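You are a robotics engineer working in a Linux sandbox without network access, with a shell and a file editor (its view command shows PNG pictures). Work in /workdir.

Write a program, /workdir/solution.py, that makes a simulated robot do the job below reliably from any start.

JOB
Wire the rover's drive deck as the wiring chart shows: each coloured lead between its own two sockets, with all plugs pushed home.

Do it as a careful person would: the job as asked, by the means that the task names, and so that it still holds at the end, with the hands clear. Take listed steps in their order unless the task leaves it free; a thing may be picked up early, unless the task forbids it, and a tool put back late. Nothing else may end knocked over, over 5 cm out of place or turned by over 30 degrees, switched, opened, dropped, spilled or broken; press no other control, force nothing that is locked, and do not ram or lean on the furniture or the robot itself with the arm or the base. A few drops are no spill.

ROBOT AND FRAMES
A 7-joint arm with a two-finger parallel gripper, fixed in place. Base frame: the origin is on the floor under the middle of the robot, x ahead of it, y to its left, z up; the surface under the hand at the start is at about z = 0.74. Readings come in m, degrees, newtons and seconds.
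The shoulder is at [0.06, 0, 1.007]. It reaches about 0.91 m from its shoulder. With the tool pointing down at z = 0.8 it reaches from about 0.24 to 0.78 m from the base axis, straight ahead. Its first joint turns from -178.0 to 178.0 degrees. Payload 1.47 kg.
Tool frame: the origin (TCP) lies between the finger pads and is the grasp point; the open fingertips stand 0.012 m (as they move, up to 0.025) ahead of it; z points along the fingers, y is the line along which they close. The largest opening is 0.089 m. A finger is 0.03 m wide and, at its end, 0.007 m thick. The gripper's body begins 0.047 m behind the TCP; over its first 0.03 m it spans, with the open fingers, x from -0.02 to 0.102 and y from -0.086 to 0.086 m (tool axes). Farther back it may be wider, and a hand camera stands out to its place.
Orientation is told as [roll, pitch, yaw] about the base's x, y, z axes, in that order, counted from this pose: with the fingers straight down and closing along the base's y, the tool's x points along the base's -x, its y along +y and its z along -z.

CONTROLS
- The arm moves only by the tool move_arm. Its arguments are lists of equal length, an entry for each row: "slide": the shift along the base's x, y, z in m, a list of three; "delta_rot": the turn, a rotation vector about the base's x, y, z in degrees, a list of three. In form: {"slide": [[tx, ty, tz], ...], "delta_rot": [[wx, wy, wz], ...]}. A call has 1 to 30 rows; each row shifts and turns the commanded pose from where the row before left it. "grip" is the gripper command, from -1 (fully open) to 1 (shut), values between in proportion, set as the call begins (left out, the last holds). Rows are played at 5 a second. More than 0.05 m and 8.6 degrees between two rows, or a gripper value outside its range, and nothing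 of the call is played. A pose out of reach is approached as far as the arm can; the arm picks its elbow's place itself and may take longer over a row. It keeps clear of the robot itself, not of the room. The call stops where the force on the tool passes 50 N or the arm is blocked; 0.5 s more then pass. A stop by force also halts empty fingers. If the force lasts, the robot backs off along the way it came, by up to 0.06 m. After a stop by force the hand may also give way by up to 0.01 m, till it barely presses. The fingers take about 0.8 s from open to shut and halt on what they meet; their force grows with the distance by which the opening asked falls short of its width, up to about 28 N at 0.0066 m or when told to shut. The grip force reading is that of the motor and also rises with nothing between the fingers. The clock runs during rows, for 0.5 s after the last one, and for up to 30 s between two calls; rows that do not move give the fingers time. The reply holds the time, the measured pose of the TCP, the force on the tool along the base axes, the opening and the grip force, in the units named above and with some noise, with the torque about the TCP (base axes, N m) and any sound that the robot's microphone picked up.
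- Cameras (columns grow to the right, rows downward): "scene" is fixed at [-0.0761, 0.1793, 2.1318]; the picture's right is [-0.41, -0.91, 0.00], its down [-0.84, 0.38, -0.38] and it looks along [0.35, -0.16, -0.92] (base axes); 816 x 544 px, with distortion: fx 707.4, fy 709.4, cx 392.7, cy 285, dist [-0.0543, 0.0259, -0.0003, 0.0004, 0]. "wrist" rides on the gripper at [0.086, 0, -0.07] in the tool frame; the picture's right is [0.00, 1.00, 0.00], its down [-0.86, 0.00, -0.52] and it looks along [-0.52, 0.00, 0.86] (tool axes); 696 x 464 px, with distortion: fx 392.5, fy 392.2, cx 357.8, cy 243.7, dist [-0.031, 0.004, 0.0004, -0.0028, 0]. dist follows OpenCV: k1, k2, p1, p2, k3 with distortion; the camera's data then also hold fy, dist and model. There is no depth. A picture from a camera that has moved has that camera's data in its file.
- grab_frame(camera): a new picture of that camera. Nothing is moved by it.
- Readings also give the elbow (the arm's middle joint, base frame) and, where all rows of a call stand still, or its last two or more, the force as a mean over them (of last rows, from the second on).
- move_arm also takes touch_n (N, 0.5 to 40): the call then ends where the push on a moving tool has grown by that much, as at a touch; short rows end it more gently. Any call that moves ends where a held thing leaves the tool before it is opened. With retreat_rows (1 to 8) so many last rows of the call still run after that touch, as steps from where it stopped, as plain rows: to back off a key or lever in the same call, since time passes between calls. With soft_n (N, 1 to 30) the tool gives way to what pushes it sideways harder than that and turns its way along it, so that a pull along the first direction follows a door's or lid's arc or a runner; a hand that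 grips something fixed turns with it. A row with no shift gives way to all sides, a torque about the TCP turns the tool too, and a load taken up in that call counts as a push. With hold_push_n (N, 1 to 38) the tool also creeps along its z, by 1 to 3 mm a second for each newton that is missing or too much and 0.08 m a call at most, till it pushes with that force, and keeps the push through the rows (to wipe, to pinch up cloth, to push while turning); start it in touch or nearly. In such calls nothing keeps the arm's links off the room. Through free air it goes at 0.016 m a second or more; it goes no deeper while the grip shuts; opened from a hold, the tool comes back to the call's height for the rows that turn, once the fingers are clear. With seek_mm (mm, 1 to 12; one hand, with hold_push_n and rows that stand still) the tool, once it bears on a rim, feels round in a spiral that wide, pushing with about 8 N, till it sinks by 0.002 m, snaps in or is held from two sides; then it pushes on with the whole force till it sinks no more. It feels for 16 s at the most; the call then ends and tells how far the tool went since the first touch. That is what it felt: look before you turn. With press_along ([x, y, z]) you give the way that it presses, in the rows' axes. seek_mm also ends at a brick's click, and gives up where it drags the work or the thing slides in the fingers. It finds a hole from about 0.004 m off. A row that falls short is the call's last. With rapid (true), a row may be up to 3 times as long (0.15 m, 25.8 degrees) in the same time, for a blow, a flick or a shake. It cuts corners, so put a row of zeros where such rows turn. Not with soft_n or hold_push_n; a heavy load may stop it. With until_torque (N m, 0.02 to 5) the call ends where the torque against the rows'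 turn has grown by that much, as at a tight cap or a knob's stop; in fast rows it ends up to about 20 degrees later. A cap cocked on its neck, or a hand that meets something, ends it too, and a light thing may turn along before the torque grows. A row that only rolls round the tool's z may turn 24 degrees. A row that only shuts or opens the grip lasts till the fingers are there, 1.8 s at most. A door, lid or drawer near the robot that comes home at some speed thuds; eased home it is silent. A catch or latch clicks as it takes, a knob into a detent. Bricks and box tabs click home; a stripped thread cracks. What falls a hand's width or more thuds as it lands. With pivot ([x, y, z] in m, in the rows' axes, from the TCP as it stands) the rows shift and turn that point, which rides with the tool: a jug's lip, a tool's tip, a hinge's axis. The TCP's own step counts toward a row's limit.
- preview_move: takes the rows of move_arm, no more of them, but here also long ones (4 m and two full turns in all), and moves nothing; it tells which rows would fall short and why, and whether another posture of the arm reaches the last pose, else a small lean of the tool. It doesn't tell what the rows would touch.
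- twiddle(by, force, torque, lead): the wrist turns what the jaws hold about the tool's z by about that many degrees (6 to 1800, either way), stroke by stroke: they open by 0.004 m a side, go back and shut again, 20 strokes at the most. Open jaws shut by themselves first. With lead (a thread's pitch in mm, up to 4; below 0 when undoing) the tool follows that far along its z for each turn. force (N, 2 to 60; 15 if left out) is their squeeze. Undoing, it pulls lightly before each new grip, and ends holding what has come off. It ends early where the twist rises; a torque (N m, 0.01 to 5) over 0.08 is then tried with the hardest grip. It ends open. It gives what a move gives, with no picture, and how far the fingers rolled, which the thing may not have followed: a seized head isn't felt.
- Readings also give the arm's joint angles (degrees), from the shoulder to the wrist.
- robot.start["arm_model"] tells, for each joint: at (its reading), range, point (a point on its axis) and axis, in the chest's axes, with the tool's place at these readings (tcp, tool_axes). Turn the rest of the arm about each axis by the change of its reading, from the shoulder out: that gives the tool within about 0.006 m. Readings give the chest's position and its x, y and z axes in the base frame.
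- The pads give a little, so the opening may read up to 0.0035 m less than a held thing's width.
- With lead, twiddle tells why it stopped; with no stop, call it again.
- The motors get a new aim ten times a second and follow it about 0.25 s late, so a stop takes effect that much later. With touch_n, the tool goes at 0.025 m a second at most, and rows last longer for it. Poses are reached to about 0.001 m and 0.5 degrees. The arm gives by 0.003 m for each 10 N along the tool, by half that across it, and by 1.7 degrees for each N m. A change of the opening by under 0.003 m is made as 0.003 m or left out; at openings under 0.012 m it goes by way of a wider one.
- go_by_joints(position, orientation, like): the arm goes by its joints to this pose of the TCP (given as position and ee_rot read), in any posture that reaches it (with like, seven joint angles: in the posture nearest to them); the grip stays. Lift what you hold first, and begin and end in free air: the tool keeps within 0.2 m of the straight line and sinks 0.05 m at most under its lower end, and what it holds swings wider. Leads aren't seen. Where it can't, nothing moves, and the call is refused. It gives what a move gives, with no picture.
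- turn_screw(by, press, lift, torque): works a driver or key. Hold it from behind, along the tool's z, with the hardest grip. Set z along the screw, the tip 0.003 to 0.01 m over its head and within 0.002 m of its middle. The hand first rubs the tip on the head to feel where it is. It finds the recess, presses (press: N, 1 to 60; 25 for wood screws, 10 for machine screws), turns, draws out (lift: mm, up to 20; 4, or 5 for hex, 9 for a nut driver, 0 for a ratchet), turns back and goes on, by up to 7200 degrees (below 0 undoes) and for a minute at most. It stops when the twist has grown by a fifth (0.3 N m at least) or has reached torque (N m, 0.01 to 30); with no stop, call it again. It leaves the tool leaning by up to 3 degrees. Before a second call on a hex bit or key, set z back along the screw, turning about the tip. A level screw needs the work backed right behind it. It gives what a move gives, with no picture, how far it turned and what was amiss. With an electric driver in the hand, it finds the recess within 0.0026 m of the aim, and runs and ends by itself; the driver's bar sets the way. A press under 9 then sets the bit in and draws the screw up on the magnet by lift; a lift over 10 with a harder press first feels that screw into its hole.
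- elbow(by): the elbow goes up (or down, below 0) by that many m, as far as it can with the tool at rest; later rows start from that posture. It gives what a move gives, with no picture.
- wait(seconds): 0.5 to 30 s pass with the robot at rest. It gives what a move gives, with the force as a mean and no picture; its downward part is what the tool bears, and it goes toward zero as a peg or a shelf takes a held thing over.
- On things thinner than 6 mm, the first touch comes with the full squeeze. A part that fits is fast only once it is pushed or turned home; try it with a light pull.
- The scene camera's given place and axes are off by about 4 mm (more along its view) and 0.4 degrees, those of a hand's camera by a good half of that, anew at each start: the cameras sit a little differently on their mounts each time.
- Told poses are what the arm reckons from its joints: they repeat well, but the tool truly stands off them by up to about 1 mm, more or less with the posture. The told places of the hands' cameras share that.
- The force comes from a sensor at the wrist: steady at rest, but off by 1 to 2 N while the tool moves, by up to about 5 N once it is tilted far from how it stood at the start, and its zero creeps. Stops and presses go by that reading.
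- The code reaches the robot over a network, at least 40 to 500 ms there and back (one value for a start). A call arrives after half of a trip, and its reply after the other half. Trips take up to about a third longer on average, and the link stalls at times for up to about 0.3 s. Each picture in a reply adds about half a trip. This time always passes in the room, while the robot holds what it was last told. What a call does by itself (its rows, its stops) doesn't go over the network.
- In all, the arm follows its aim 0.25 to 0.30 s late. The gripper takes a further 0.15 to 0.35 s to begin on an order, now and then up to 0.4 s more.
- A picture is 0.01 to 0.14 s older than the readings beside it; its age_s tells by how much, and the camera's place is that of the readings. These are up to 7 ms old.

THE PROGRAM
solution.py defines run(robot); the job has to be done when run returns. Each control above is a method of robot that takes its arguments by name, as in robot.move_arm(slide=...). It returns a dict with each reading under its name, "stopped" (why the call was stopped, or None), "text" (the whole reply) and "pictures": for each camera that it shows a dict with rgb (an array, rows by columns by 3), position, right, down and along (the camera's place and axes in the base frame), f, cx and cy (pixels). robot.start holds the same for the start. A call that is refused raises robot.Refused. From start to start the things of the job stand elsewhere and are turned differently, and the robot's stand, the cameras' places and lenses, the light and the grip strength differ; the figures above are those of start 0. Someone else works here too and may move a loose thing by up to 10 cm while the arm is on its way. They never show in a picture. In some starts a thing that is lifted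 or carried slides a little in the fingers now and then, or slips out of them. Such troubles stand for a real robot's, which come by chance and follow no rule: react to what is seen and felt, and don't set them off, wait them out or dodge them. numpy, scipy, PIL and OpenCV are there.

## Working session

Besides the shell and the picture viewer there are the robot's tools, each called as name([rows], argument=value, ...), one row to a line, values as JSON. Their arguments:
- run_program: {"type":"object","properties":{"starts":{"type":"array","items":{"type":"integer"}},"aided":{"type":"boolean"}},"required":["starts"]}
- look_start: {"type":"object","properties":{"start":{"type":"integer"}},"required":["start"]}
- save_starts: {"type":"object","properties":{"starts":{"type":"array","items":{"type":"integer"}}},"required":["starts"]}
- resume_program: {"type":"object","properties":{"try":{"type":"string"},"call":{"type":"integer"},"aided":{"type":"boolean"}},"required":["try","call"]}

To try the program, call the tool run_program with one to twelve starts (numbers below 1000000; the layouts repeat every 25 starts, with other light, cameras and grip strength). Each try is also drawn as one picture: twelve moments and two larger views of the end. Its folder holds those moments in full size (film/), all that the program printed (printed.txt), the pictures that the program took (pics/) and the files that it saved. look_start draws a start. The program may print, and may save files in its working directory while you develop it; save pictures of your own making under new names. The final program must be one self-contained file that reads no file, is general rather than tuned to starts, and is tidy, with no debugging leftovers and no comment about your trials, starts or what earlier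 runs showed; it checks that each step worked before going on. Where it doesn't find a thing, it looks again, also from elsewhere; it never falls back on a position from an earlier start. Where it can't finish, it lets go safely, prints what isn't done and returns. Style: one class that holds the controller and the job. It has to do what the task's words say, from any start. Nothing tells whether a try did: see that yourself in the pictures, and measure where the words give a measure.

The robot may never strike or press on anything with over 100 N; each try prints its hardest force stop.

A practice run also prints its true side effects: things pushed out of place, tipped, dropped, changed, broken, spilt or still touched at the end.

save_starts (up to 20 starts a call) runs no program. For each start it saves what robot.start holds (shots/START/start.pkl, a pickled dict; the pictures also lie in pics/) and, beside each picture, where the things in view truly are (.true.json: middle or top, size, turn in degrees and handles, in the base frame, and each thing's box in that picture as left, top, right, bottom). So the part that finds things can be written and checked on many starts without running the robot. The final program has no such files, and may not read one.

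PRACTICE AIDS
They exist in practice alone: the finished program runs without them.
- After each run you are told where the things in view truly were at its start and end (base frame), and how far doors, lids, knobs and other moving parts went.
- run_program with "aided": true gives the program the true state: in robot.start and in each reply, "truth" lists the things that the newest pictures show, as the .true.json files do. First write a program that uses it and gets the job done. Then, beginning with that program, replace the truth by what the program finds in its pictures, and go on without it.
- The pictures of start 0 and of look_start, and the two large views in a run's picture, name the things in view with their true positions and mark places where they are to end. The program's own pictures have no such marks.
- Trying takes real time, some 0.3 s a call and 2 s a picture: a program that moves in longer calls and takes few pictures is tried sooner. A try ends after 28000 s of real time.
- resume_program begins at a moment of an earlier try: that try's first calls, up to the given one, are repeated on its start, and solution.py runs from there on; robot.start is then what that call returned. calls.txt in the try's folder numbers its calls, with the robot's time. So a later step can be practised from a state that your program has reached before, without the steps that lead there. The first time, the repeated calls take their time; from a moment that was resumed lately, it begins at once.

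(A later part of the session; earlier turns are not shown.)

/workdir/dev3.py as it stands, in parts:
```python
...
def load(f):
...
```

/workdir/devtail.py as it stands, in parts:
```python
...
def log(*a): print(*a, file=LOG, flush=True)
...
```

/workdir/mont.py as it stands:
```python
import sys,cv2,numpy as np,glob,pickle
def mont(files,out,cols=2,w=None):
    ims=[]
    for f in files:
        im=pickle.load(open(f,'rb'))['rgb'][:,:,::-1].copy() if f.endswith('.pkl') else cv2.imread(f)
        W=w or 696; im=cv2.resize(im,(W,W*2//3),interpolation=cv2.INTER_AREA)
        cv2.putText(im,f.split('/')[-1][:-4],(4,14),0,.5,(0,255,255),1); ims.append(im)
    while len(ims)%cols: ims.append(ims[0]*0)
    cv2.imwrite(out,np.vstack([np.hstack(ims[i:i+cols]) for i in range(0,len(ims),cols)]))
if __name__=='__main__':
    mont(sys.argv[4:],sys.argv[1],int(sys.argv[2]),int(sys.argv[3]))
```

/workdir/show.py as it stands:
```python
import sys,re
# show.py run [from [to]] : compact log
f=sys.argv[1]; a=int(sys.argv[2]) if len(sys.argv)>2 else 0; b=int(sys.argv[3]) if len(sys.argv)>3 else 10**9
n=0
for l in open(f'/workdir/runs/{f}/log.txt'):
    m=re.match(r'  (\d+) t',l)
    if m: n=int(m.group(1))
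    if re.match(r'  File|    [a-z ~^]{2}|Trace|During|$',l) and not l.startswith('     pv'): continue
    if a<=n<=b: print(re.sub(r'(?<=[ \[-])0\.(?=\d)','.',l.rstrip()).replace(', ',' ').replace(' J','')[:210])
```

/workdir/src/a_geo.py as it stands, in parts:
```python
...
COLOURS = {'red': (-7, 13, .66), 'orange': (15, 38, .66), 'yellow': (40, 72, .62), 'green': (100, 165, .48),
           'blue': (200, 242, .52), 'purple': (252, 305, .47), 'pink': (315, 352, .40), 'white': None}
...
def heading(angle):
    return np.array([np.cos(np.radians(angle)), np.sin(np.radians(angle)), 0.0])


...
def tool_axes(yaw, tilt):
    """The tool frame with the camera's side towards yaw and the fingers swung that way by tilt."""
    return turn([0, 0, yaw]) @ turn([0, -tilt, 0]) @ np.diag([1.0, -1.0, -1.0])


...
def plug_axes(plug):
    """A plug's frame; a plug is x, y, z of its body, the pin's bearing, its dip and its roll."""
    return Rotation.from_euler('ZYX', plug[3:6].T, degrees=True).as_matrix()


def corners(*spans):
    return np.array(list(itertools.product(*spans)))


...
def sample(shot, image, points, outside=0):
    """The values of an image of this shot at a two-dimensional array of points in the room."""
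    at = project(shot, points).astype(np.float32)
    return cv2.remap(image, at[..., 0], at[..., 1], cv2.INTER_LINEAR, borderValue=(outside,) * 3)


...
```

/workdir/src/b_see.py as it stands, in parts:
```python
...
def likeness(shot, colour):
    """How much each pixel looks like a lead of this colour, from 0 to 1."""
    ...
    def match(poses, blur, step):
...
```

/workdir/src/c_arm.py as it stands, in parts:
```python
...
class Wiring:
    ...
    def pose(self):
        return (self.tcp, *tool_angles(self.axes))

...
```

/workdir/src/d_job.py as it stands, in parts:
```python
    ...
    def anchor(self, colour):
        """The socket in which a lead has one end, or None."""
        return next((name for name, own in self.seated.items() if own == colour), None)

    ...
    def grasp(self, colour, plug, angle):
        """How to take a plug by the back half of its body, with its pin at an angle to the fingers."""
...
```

View /workdir/v/a.png

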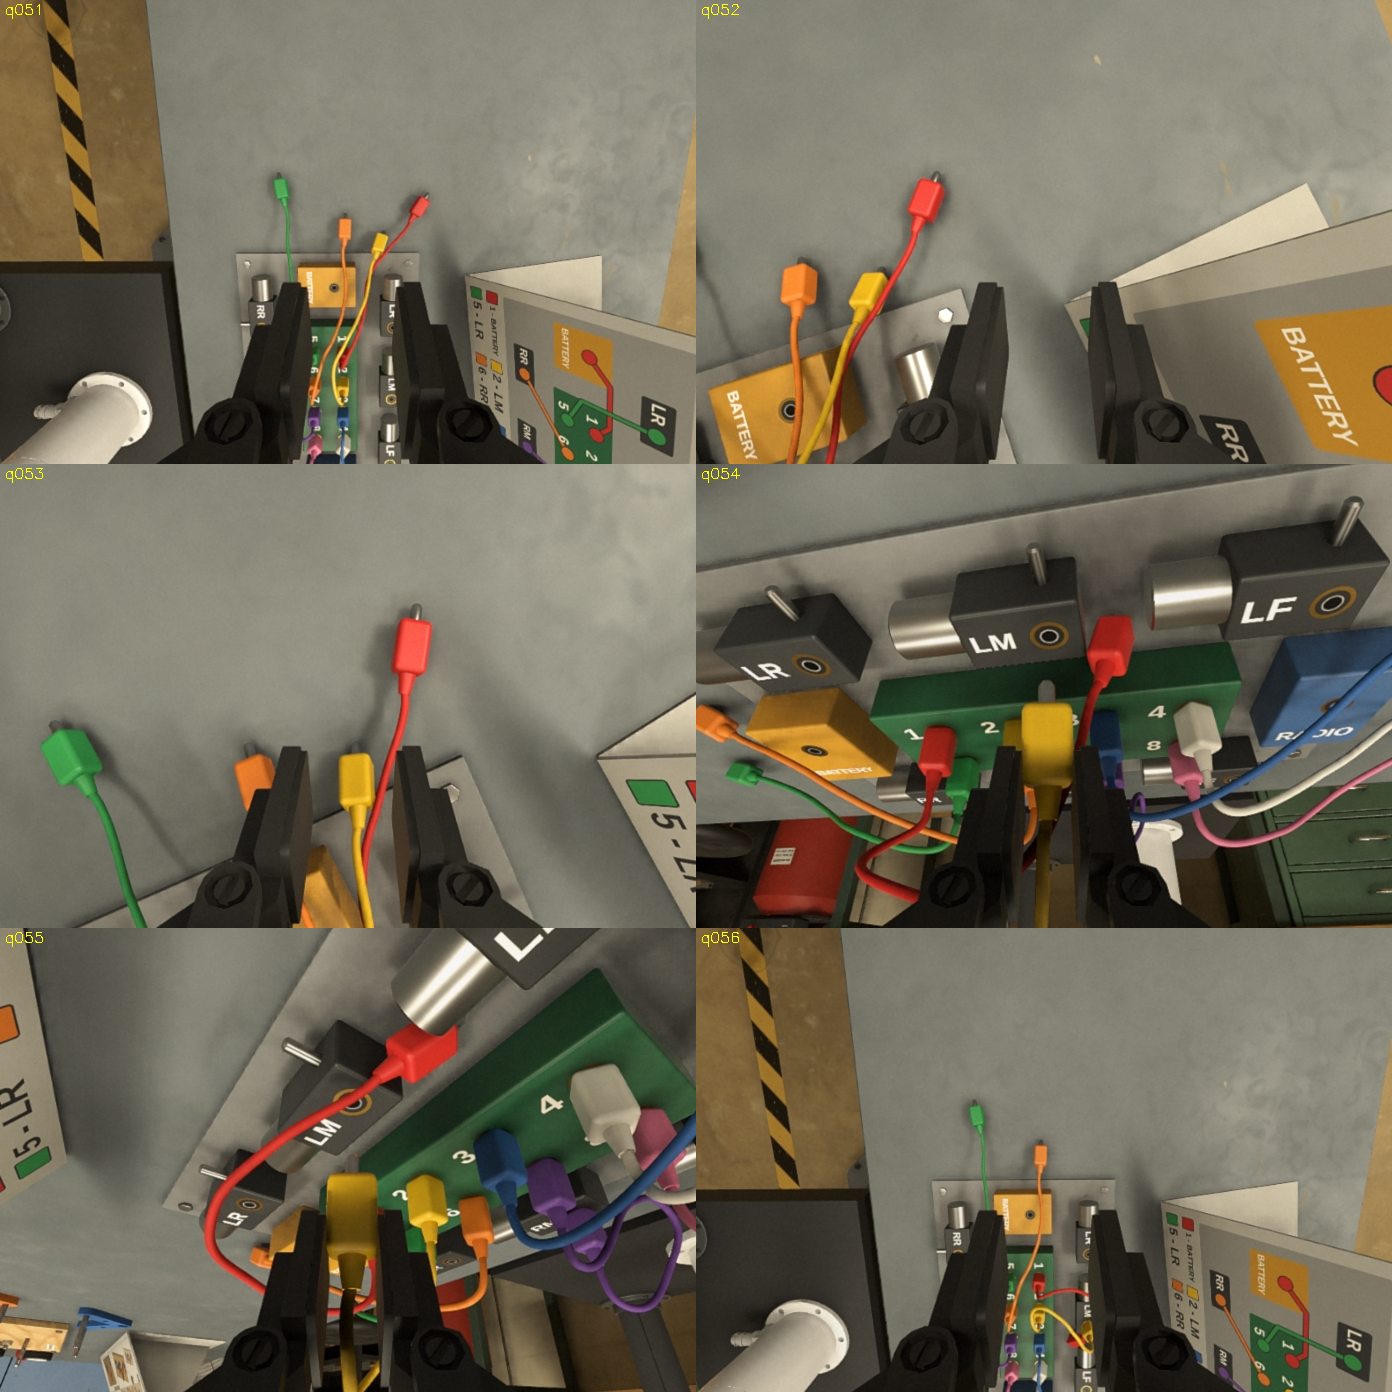

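```bash
cd /workdir && python3 show.py 022_start20 176 200 | cut -c1-200; python3 mont.py v/a.png 2 696 runs/022_start20/q035.png runs/022_start20/q037.png runs/022_start20/q038.png runs/022_start20/q039.png; cat lefts.py; ls runs | sed 's/_start/ /' | awk '{a[$2]=a[$2]" "$1} END{for(k in a) print k":"a[k]}' | sort -n
```

```text
  176 t311 mo1 grip=0.4151 [.4888 .0055 .8048] [-42.1 -31.1] F [-1.1 .2 1.1] M [-.09 -.16 -.04] .0259 .0
  177 t312 mo3  [.4889 .0057 .8393] [-42.1 -31.1] F [-.8 .7 .0] M [-.08 -.11 -.01] .0259 .0
  178 t314 mo6  [.4890 .0056 1.0123] [-42.0 -15.2] F [-.5 .1 -.3] M [-.01 -.07 -.01] .0259 .1
wire_end [yellow] call 178
take [yellow] call 178
  179 t316 go0  [.5359 -.2706 1.1693] [-90.1 18.1] F [-.4 -.8 -.5] M [.09 -.07 .01] .0259 .0 [-11 11 -13 74 -14 88 66]
   pic 35
  181 t320 go0  [.5358 .2697 1.1689] [89.9 17.9] F [-.7 .2 -.2] M [-.02 -.11 -.05] .0259 .1 [5 11 21 75 12 87 -65]
   pic 36
  183 t324 go0  [.5238 -.0338 1.0716] [-50.0 24.9] F [.2 -.9 -.4] M [.11 .0 .02] .0259 .2 [-15 -16 17 122 -17 59 59]
   pic 37
 find_plugs -> [[[.5652 -.1459 .7493 328.4 8.3 -1.3563]] shot]
  186 t327 mo9 grip=0.4151 [.4953 -.2445 .9132] [-31.4 25.2] F [.1 -.7 -1.2] M [.05 -.06 .02] .0259 .0
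   pic 38
   refit True [.5651 -.1447 .7559 327.4 16.3 -2.5] .4s err [ 1.3 -.2  .1] yaw -2 true dip 16
take !! the plug is out of reach
wire_end !! the plug is out of reach
wire_end [yellow] call 187
take [yellow] call 187
  188 t330 mo5  [.4963 -.2441 1.0111] [-31.4 25.1] F [-.2 -1.1 -.6] M [.13 -.07 .05] .0259 .1
  189 t332 go0  [.5359 -.2706 1.1690] [-90.0 17.9] F [-.3 -.6 -.5] M [.06 -.05 .0] .0259 .0 [-11 11 -14 74 -14 88 66]
   pic 39
  191 t336 go0  [.5361 .2695 1.1688] [90.1 18.0] F [-.4 .1 -.8] M [.02 -.07 -.03] .0259 .0 [5 11 21 74 12 88 -65]
   pic 40
  193 t340 go0  [.5238 -.0346 1.0710] [-50.0 25.0] F [.3 -1.1 -.3] M [.14 .03 .03] .0259 .0 [-15 -16 17 122 -18 59 59]
   pic 41
 find_plugs -> [[[.5652 -.1466 .7478 329.3 .0181 -.0004]] shot]
  196 t343 mo9 grip=0.4151 [.5011 -.2481 .9149] [-30.6 29.9] F [-.1 -.9 -.7] M [.1 -.07 .06] .0259 .1
   pic 42
   refit True [.5649 -.1450 .7566 327.4 15.9 -2.9] .4s err [ 1.1 -.4  .9] yaw -2 true dip 16
take !! the plug is out of reach
wire_end !! the plug is out of reach
wire_end [yellow] call 197
take [yellow] call 197
  198 t345 mo5  [.5011 -.2474 1.0130] [-30.6 29.9] F [-.2 -1.0 -.5] M [.11 -.07 .06] .0259 .1
  199 t347 go0  [.5364 -.2703 1.1691] [-89.8 17.9] F [-.3 -1.3 -.5] M [.15 -.06 .01] .0259 .0 [-16 10 -7 74 -15 88 66]
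   pic 43
import sys,pickle,glob,numpy as np
run,side=sys.argv[1],int(sys.argv[2]); out=[]
for f in sorted(glob.glob(f'runs/{run}/q*.pkl')):
    q=pickle.load(open(f,'rb'))
    if q['tcp'][2]>1.12 and np.sign(q['tcp'][1]-q['deck'][1])==side and abs(q['tcp'][1]-q['deck'][1])>.15: out.append(f[:-3]+'png')
print(*out)
0: 014 016 017 018 019 020
1: 021 022
2: 009 017 018 020 021 022
3: 021 022
4: 009
5: 014 017 018 020 021 022
6: 021 022
7: 009 010 013 017 018 020
8: 021
9: 009 010 013
10: 003 004 005 006 007 008
11: 009
12: 009
13: 014
14: 021 022
15: 009 010 011 012 013
16: 021
17: 022
18: 009 010 013 015
19: 014
20: 022
21: 022
22: 022
23: 022
24: 022
```

View /workdir/v/a.png

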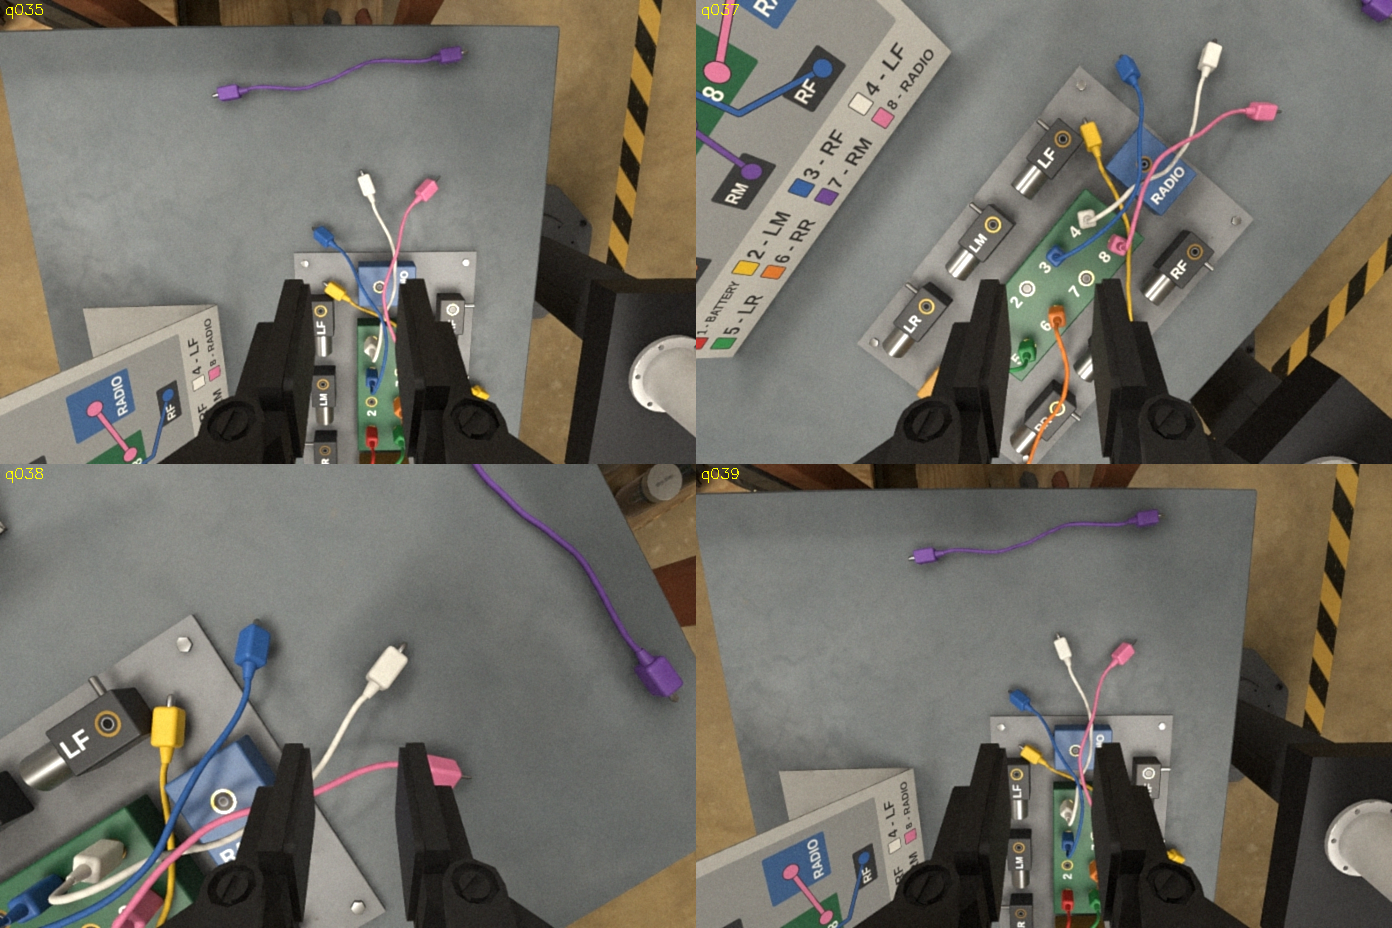

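```bash
cd /workdir && cat > t_first.py <<'E'
import glob,pickle,cv2,numpy as np,sys
def firsts(s):
    for r in sorted(glob.glob(f'runs/*_start{s}'))[::-1]:
        out={}
        for f in sorted(glob.glob(r+'/q*.pkl'))[:12]:
            try: q=pickle.load(open(f,'rb'))
            except Exception: continue
            if 'deck' in q and q['tcp'][2]>1.12 and abs(q['tcp'][1]-q['deck'][1])>.15 and not q['seated'] and abs(q['R'][0,1])>.9:
                out.setdefault(int(np.sign(q['tcp'][1]-q['deck'][1])),f)
        if len(out)==2: return out
if __name__=='__main__':
    ims=[]
    for s in range(25):
        o=firsts(s)
        if not o: print('none',s); continue
        for side in(-1,1):
            q=pickle.load(open(o[side],'rb')); im=cv2.imread(o[side][:-3]+'png') if q['rgb'] is None else q['rgb'][...,::-1].copy()
            im=im[0:300,130:580].copy(); cv2.putText(im,f'{s} {side}',(4,14),0,.5,(0,255,255),1); ims.append(cv2.resize(im,(360,240),interpolation=cv2.INTER_AREA))
    while len(ims)%24: ims.append(ims[0]*0)
    for k in range(len(ims)//24):
        cv2.imwrite(f'v/first{k}.png',np.vstack([np.hstack(ims[24*k+i:24*k+i+4]) for i in range(0,24,4)]))
E
python3 t_first.py
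```

```text
none 4
none 9
none 10
none 11
none 12
none 13
none 15
none 18
none 19
```

View /workdir/v/first0.png

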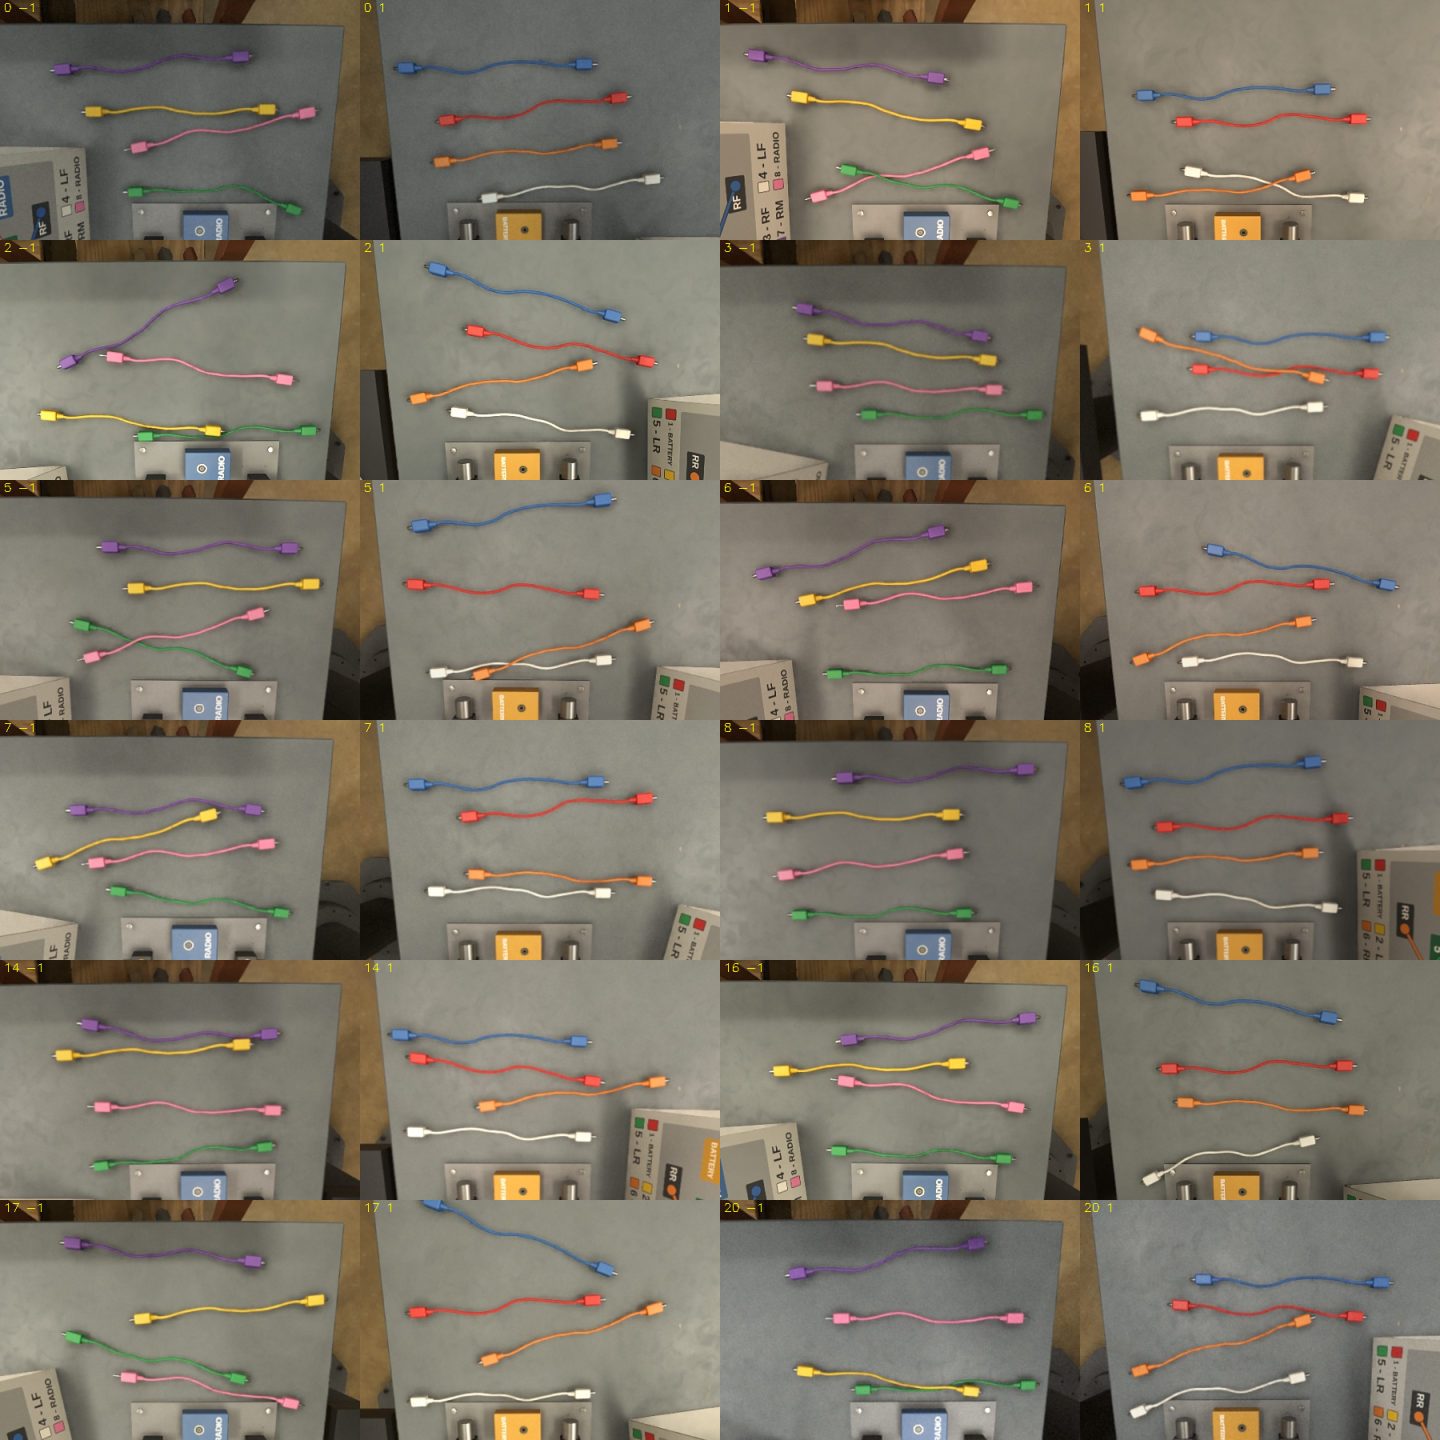

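View /workdir/v/first1.png

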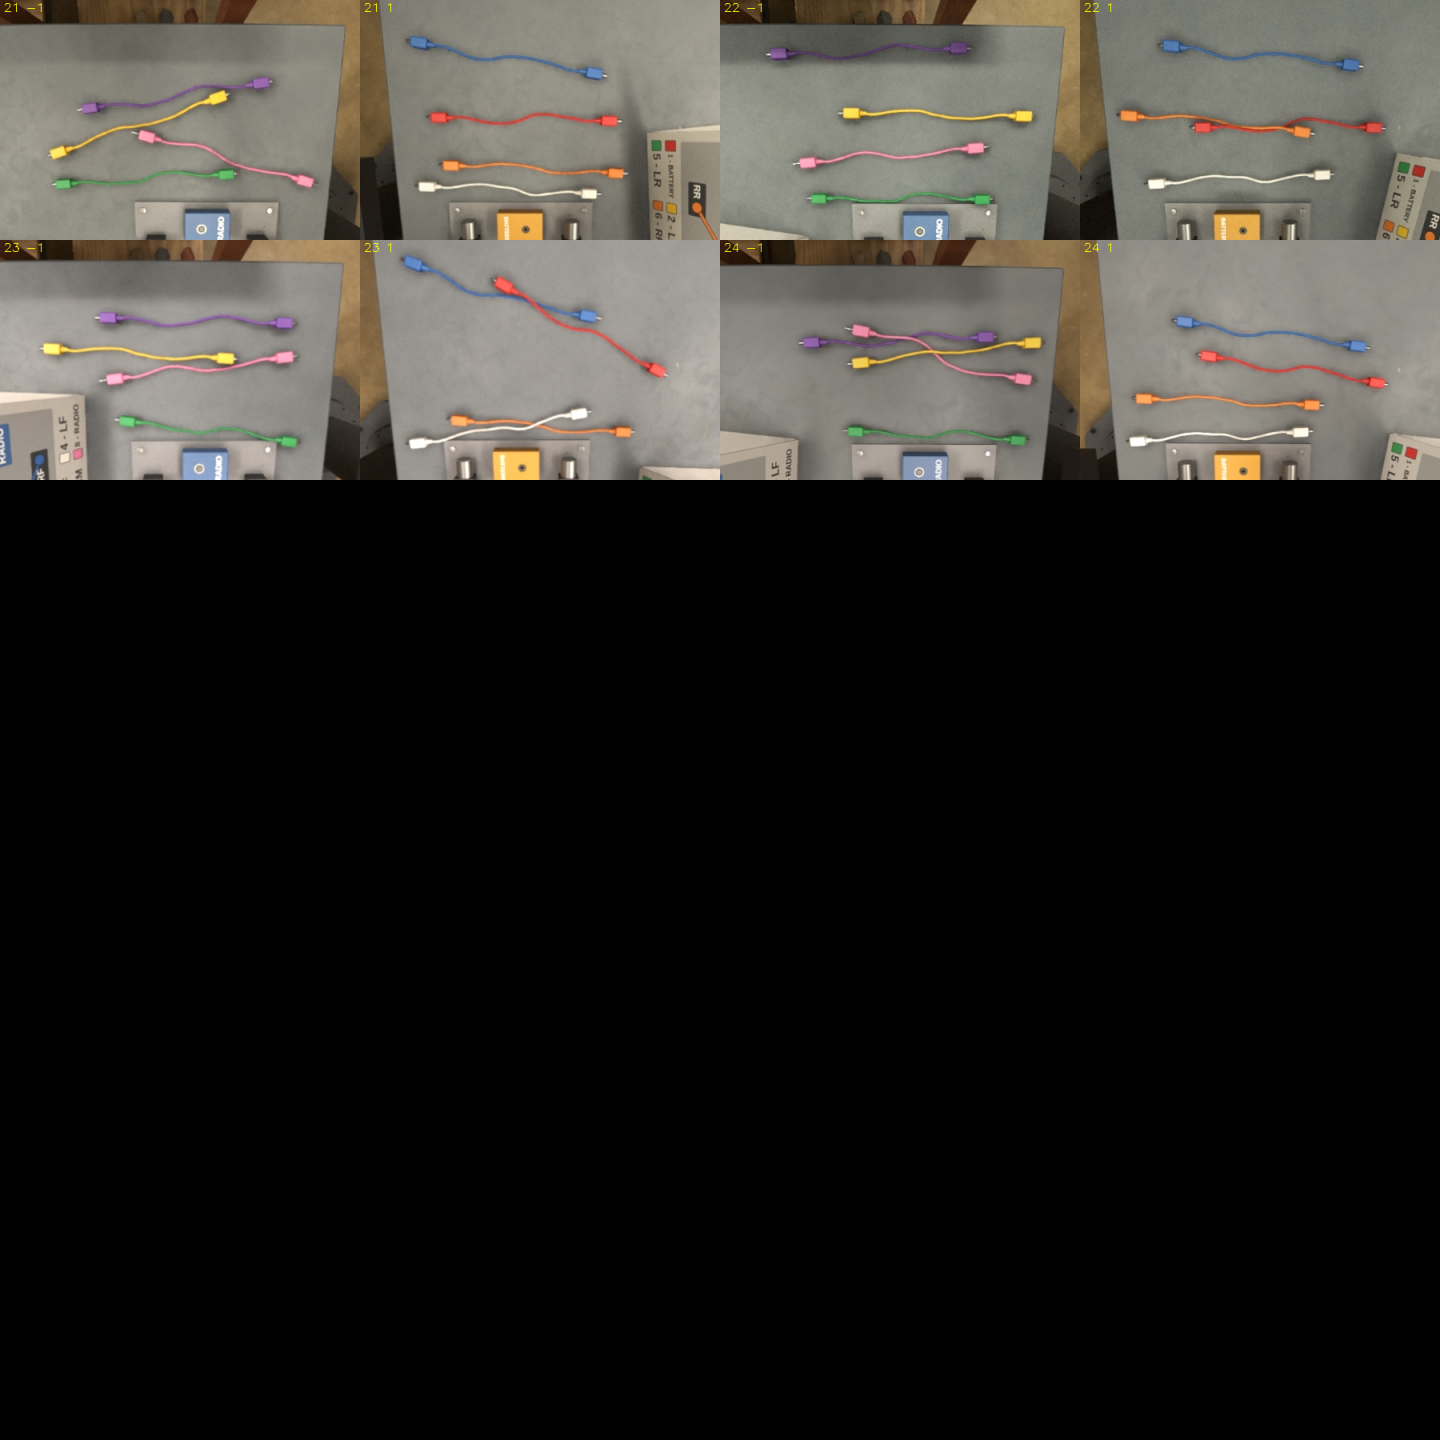

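```bash
cd /workdir && cat > t_gap.py <<'E'
from dev3 import *
import re
out=[]
for run in sys.argv[1:]:
  for d in sorted(glob.glob(f'runs/{run}_start*')):
    colour=None; pics=[]; plug=None
    L=open(d+'/log.txt').read().split('\n')
    for i,l in enumerate(L):
        m=re.match(r'take \[(\w+)\]',l)
        if m: colour=m.group(1); pics=[]
        m=re.match(r'   pic (\d+)',l)
        if m: pics.append(int(m.group(1)))
        m=re.match(r'   refit \w+ \[([^\]]+)\]',l)
        if m: plug=np.array(m.group(1).split(),float)
        m=re.match(r'  (\d+) t\d+ mo\d touc=8 \[([^\]]+)\] \[([^\]]+)\]',l)
        if m and colour and len(pics)>=3 and 'mo3 touc=8' in l and ('grip=1.0' in L[i+1] or 'hold=6' in L[i+1]):
            w,a,q=load(f'{d}/q{pics[-2]:03d}.pkl'); w,b,q=load(f'{d}/q{pics[-1]:03d}.pkl')
            yaw,tilt=map(float,m.group(3).split()); pin=plug_axes(plug)[:,0]
            angle=np.degrees(np.arctan2(pin@heading(yaw),-pin[2]))-tilt
            g=w.grasp(colour,plug,angle); ax=tool_axes(*g.pose[1:])
            loc=corners(np.arange(-.016,.0161,.002),np.arange(-.022,.0221,.001),np.arange(-.03,.025,.002))
            pts=(g.pose[0]+loc@ax.T).reshape(-1,28,3)
            res=[]
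            for o in COLOURS:
                if o==colour: continue
                v=np.minimum(*[sample(s,likeness(s,o)*(1-s.mimics[o]),pts) for s in(a,b)]).ravel()
                k=v>.5
                if k.sum()>10:
                    rel=(pts.reshape(-1,3)[k]-plug[:3])@plug_axes(plug)
                    inside=(k&(np.abs(loc[:,1])<.0135)).sum()
                    res.append(f'{o} n{k.sum()} in{inside} y{(np.percentile(loc[k,1],[5,50,95])*1000).round()} z{(np.percentile(loc[k,2],[5,50,95])*1000).round()} over-plug {(np.percentile(rel[:,2],[5,50,95])*1000).round()}')
            nxt=re.search(r'\] (0\.\d+) ([\d.]+) J',L[i+1])
            if res: print(d[5:],'c'+m.group(1),colour,'2nd' if w.anchor(colour) else '1st','pic',pics[-1],f'dip{plug[4]:.0f} a{angle:.0f}','STOP' if 'stopped' in l else '',nxt and nxt.group(1),'|',' ; '.join(res),flush=True)
            out.append(bool(res)); colour=None
print(len(out),sum(out))
E
python3 t_gap.py 020 021 022
```

```text
020_start0 c63 orange 2nd pic 17 dip23 a30  0.0158 | white n486 in472 y[-12.  -4.  11.] z[-27. -16.  -8.] over-plug [ 9. 18. 33.]
020_start0 c218 blue 2nd pic 43 dip41 a30  0.0166 | green n202 in116 y[-19. -12.  14.] z[10. 20. 24.] over-plug [-0. 11. 20.]
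020_start0 c296 purple 2nd pic 54 dip18 a44  0.0158 | green n208 in107 y[-18. -13.  13.] z[-2. 16. 24.] over-plug [-6.  3. 16.]
020_start0 c409 red 2nd pic 70 dip16 a30  0.0158 | white n62 in62 y[-4.  4.  8.] z[-26. -20. -16.] over-plug [13. 20. 28.]
020_start2 c56 orange 2nd pic 16 dip31 a30  0.0163 | white n58 in29 y[-19. -12.  16.] z[18. 22. 24.] over-plug [11. 23. 27.]
020_start2 c105 yellow 2nd pic 24 dip36 a30  0.016 | white n18 in2 y[-20. -17. -13.] z[17. 22. 24.] over-plug [1. 4. 8.]
020_start2 c228 blue 2nd pic 43 dip34 a30  0.02 | green n386 in147 y[-21. -12.  17.] z[ 8. 18. 24.] over-plug [ 1.  9. 20.]
020_start2 c294 purple 2nd pic 53 dip15 a44  0.016 | green n66 in37 y[ 8. 13. 16.] z[10. 16. 22.] over-plug [-5.  0.  7.]
020_start2 c350 red 2nd pic 62 dip19 a30  0.016 | white n337 in96 y[-20. -15.  16.] z[-12.   6.  22.] over-plug [-9. 16. 38.]
020_start2 c414 green 2nd pic 72 dip34 a30  0.016 | white n36 in36 y[-7.  3.  7.] z[-30. -28. -20.] over-plug [14. 19. 23.]
020_start7 c219 blue 2nd pic 44 dip30 a30  0.0203 | green n84 in23 y[-10.  15.  18.] z[14. 22. 24.] over-plug [ 3.  8. 15.]
020_start7 c387 red 2nd pic 80 dip17 a30  0.0161 | white n85 in31 y[-20. -14.  15.] z[16. 22. 24.] over-plug [-8. -1.  7.]
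020_start7 c412 green 1st pic 84 dip-0 a30  0.0161 | white n21 in15 y[13. 13. 14.] z[-16. -14. -10.] over-plug [21. 24. 31.]
021_start14 c339 purple 2nd pic 60 dip32 a30  0.0165 | pink n302 in145 y[-21. -14.  -7.] z[ 6. 16. 24.] over-plug [-4.  2.  8.]
021_start14 c440 orange 1st pic 80 dip0 a30  0.016 | red n1533 in1280 y[-16.  -9.  -3.] z[-28. -18.  -6.] over-plug [ 9. 23. 42.]
021_start3 c111 green 1st pic 24 dip0 a30  0.0161 | white n34 in21 y[-16. -12.  -7.] z[-20. -18. -16.] over-plug [12. 15. 18.]
021_start3 c315 blue 2nd pic 56 dip9 a34  0.0161 | white n87 in0 y[16. 19. 21.] z[14. 22. 24.] over-plug [14. 20. 25.]
021_start3 c351 green 2nd pic 61 dip17 a30  0.0209 | red n35 in10 y[10. 15. 18.] z[-3.  4. 16.] over-plug [-8. -2.  3.]
021_start8 c248 purple 2nd pic 44 dip29 a30  0.016 | pink n292 in154 y[-18. -13.  -5.] z[ 6. 16. 24.] over-plug [-6.  1. 10.]
021_start8 c363 green 2nd pic 63 dip21 a30  0.0164 | red n467 in94 y[11. 17. 20.] z[10. 20. 24.] over-plug [-10.  -2.   8.]
022_start1 c269 purple 2nd pic 47 dip31 a30  0.016 | pink n283 in166 y[-18. -13.  -8.] z[ 8. 18. 24.] over-plug [-5.  2. 11.]
022_start14 c164 orange 1st pic 32 dip-0 a30  0.016 | green n332 in116 y[ 7. 15. 19.] z[12. 20. 24.] over-plug [ 8. 18. 26.]
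022_start17 c281 purple 2nd pic 49 dip23 a30  0.0163 | pink n246 in97 y[-20. -15.  -7.] z[ 6. 16. 24.] over-plug [-6. -1.  6.]
022_start17 c306 yellow 2nd pic 53 dip39 a30  0.016 | red n239 in174 y[ 7. 12. 16.] z[ 6. 18. 24.] over-plug [-2.  4. 11.] ; orange n19 in19 y[6. 8. 9.] z[11. 18. 24.] over-plug [-7.  1.  5.]
022_start2 c329 blue 2nd pic 57 dip22 a30  0.016 | white n34 in0 y[14. 16. 17.] z[20. 23. 24.] over-plug [0. 5. 9.]
022_start21 c320 blue 2nd pic 59 dip14 a30  0.0161 | white n138 in88 y[-16. -12.  -8.] z[-16. -10.  -4.] over-plug [12. 18. 24.]
022_start22 c244 purple 2nd pic 44 dip29 a30  0.0163 | pink n289 in117 y[-20. -15.  -5.] z[ 4. 16. 24.] over-plug [-6.  1.  9.]
022_start23 c250 purple 2nd pic 44 dip29 a30  0.016 | pink n110 in61 y[-16. -13.  -7.] z[ 6. 14. 20.] over-plug [-6. -1.  4.]
022_start23 c275 yellow 2nd pic 48 dip29 a30  0.016 | green n233 in102 y[10. 14. 18.] z[ 8. 18. 24.] over-plug [-5.  1.  8.]
022_start23 c302 orange 2nd pic 52 dip18 a30  0.016 | white n24 in22 y[10. 12. 14.] z[-24. -17. -12.] over-plug [25. 33. 42.]
022_start23 c356 green 2nd pic 60 dip14 a30 STOP 0.016 | red n634 in343 y[ 9. 13. 17.] z[10. 20. 24.] over-plug [ 2. 15. 24.]
022_start3 c348 green 2nd pic 60 dip16 a30 STOP 0.0893 | red n467 in71 y[12. 17. 20.] z[ 8. 18. 24.] over-plug [-13.  -5.   2.]
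022_start3 c451 green 2nd pic 72 dip37 a30  0.0161 | red n49 in25 y[-16. -13. -11.] z[16. 20. 24.] over-plug [ 5. 12. 18.]
022_start6 c359 green 2nd pic 62 dip18 a30  0.0888 | red n193 in84 y[11. 14. 15.] z[13. 20. 24.] over-plug [-4.  3. 11.]
022_start6 c374 green 2nd pic 65 dip18 a50 STOP 0.0891 | red n109 in6 y[13. 15. 16.] z[16. 22. 24.] over-plug [-3.  4. 10.]
393 35
```

```bash
cd /workdir && cat > t_fans.py <<'E'
import glob,pickle,cv2,numpy as np,sys
ims=[]
for run in sys.argv[1:]:
  for r in sorted(glob.glob(f'runs/{run}_start*')):
    out={}
    for f in sorted(glob.glob(r+'/q*.pkl')):
        q=pickle.load(open(f,'rb'))
        if q['tcp'][2]>1.12 and abs(q['tcp'][1]-q['deck'][1])>.15 and len(q['seated'])>=8 and abs(q['R'][0,1])>.9:
            out.setdefault(int(np.sign(q['tcp'][1]-q['deck'][1])),f)
    for side in(-1,1):
        if side not in out: ims.append(np.zeros((280,280,3),np.uint8)); continue
        im=cv2.imread(out[side][:-3]+'png')[130:410,220:500].copy(); cv2.putText(im,f'{r[14:]} {side}',(4,14),0,.5,(0,255,255),1); ims.append(im)
while len(ims)%6: ims.append(ims[0]*0)
cv2.imwrite('v/a.png',np.vstack([np.hstack(ims[i:i+6]) for i in range(0,len(ims),6)]))
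E
python3 t_fans.py 022; for s in 1 2 3 5 6 14 17 21 22 23 24; do echo -n "$s: "; grep -A1 "^bring_first" runs/022_start$s/log.txt | grep -o "first \[.\]\|> \[[-0-9.]*" | tr -d '\n' | sed 's/first \[/ /g; s/\]> \[/:/g'; echo; done
```

```text
1:  1:81.7 8:-102.3 4:-78.3 5:97.7 3:-66.3 6:109.7 2:69.7 7:-114.3
2:  1:77.9 8:-98.1 4:-78.1 5:97.9 3:-66.1 6:109.9 2:73.9 7:-114.1
3:  1:81.8 8:-98.2 4:-82.2 5:97.8 3:-70.2 6:109.8 2:69.8 7:-114.2
5:  1:82.1 8:-97.9 4:-77.9 5:98.1 3:-65.9 6:110.1 2:70.1 7:-113.9
6:  1:82.2 8:-97.8 4:-77.8 5:102.2 3:-65.8 6:106.2 2:70.2 7:-113.8
14:  1:78.2 8:-97.8 4:-81.8 5:98.2 3:-69.8 6:110.2 2:74.2 7:-113.8
17:  1:78.0 8:-98.0 4:-82.0 5:102.0 3:-66.0 6:86.0 2:74.0 7:-114.0 1:94.0 1:78.0
21:  1:81.9 8:-98.1 4:-82.1 5:101.9 3:-66.1 6:105.9 2:69.9 7:-114.1
22:  1:82.0 8:-102.0 4:-78.0 5:102.0 3:-66.0 6:110.0 2:70.0 7:-114.0
23:  1:78.4 8:-101.6 4:-81.6 5:98.4 3:-69.6 6:110.4 2:90.4 7:-113.6
24:  1:81.8 8:-98.2 4:-82.2 5:101.8 3:-66.2 6:109.8 2:69.8 7:-114.2
```

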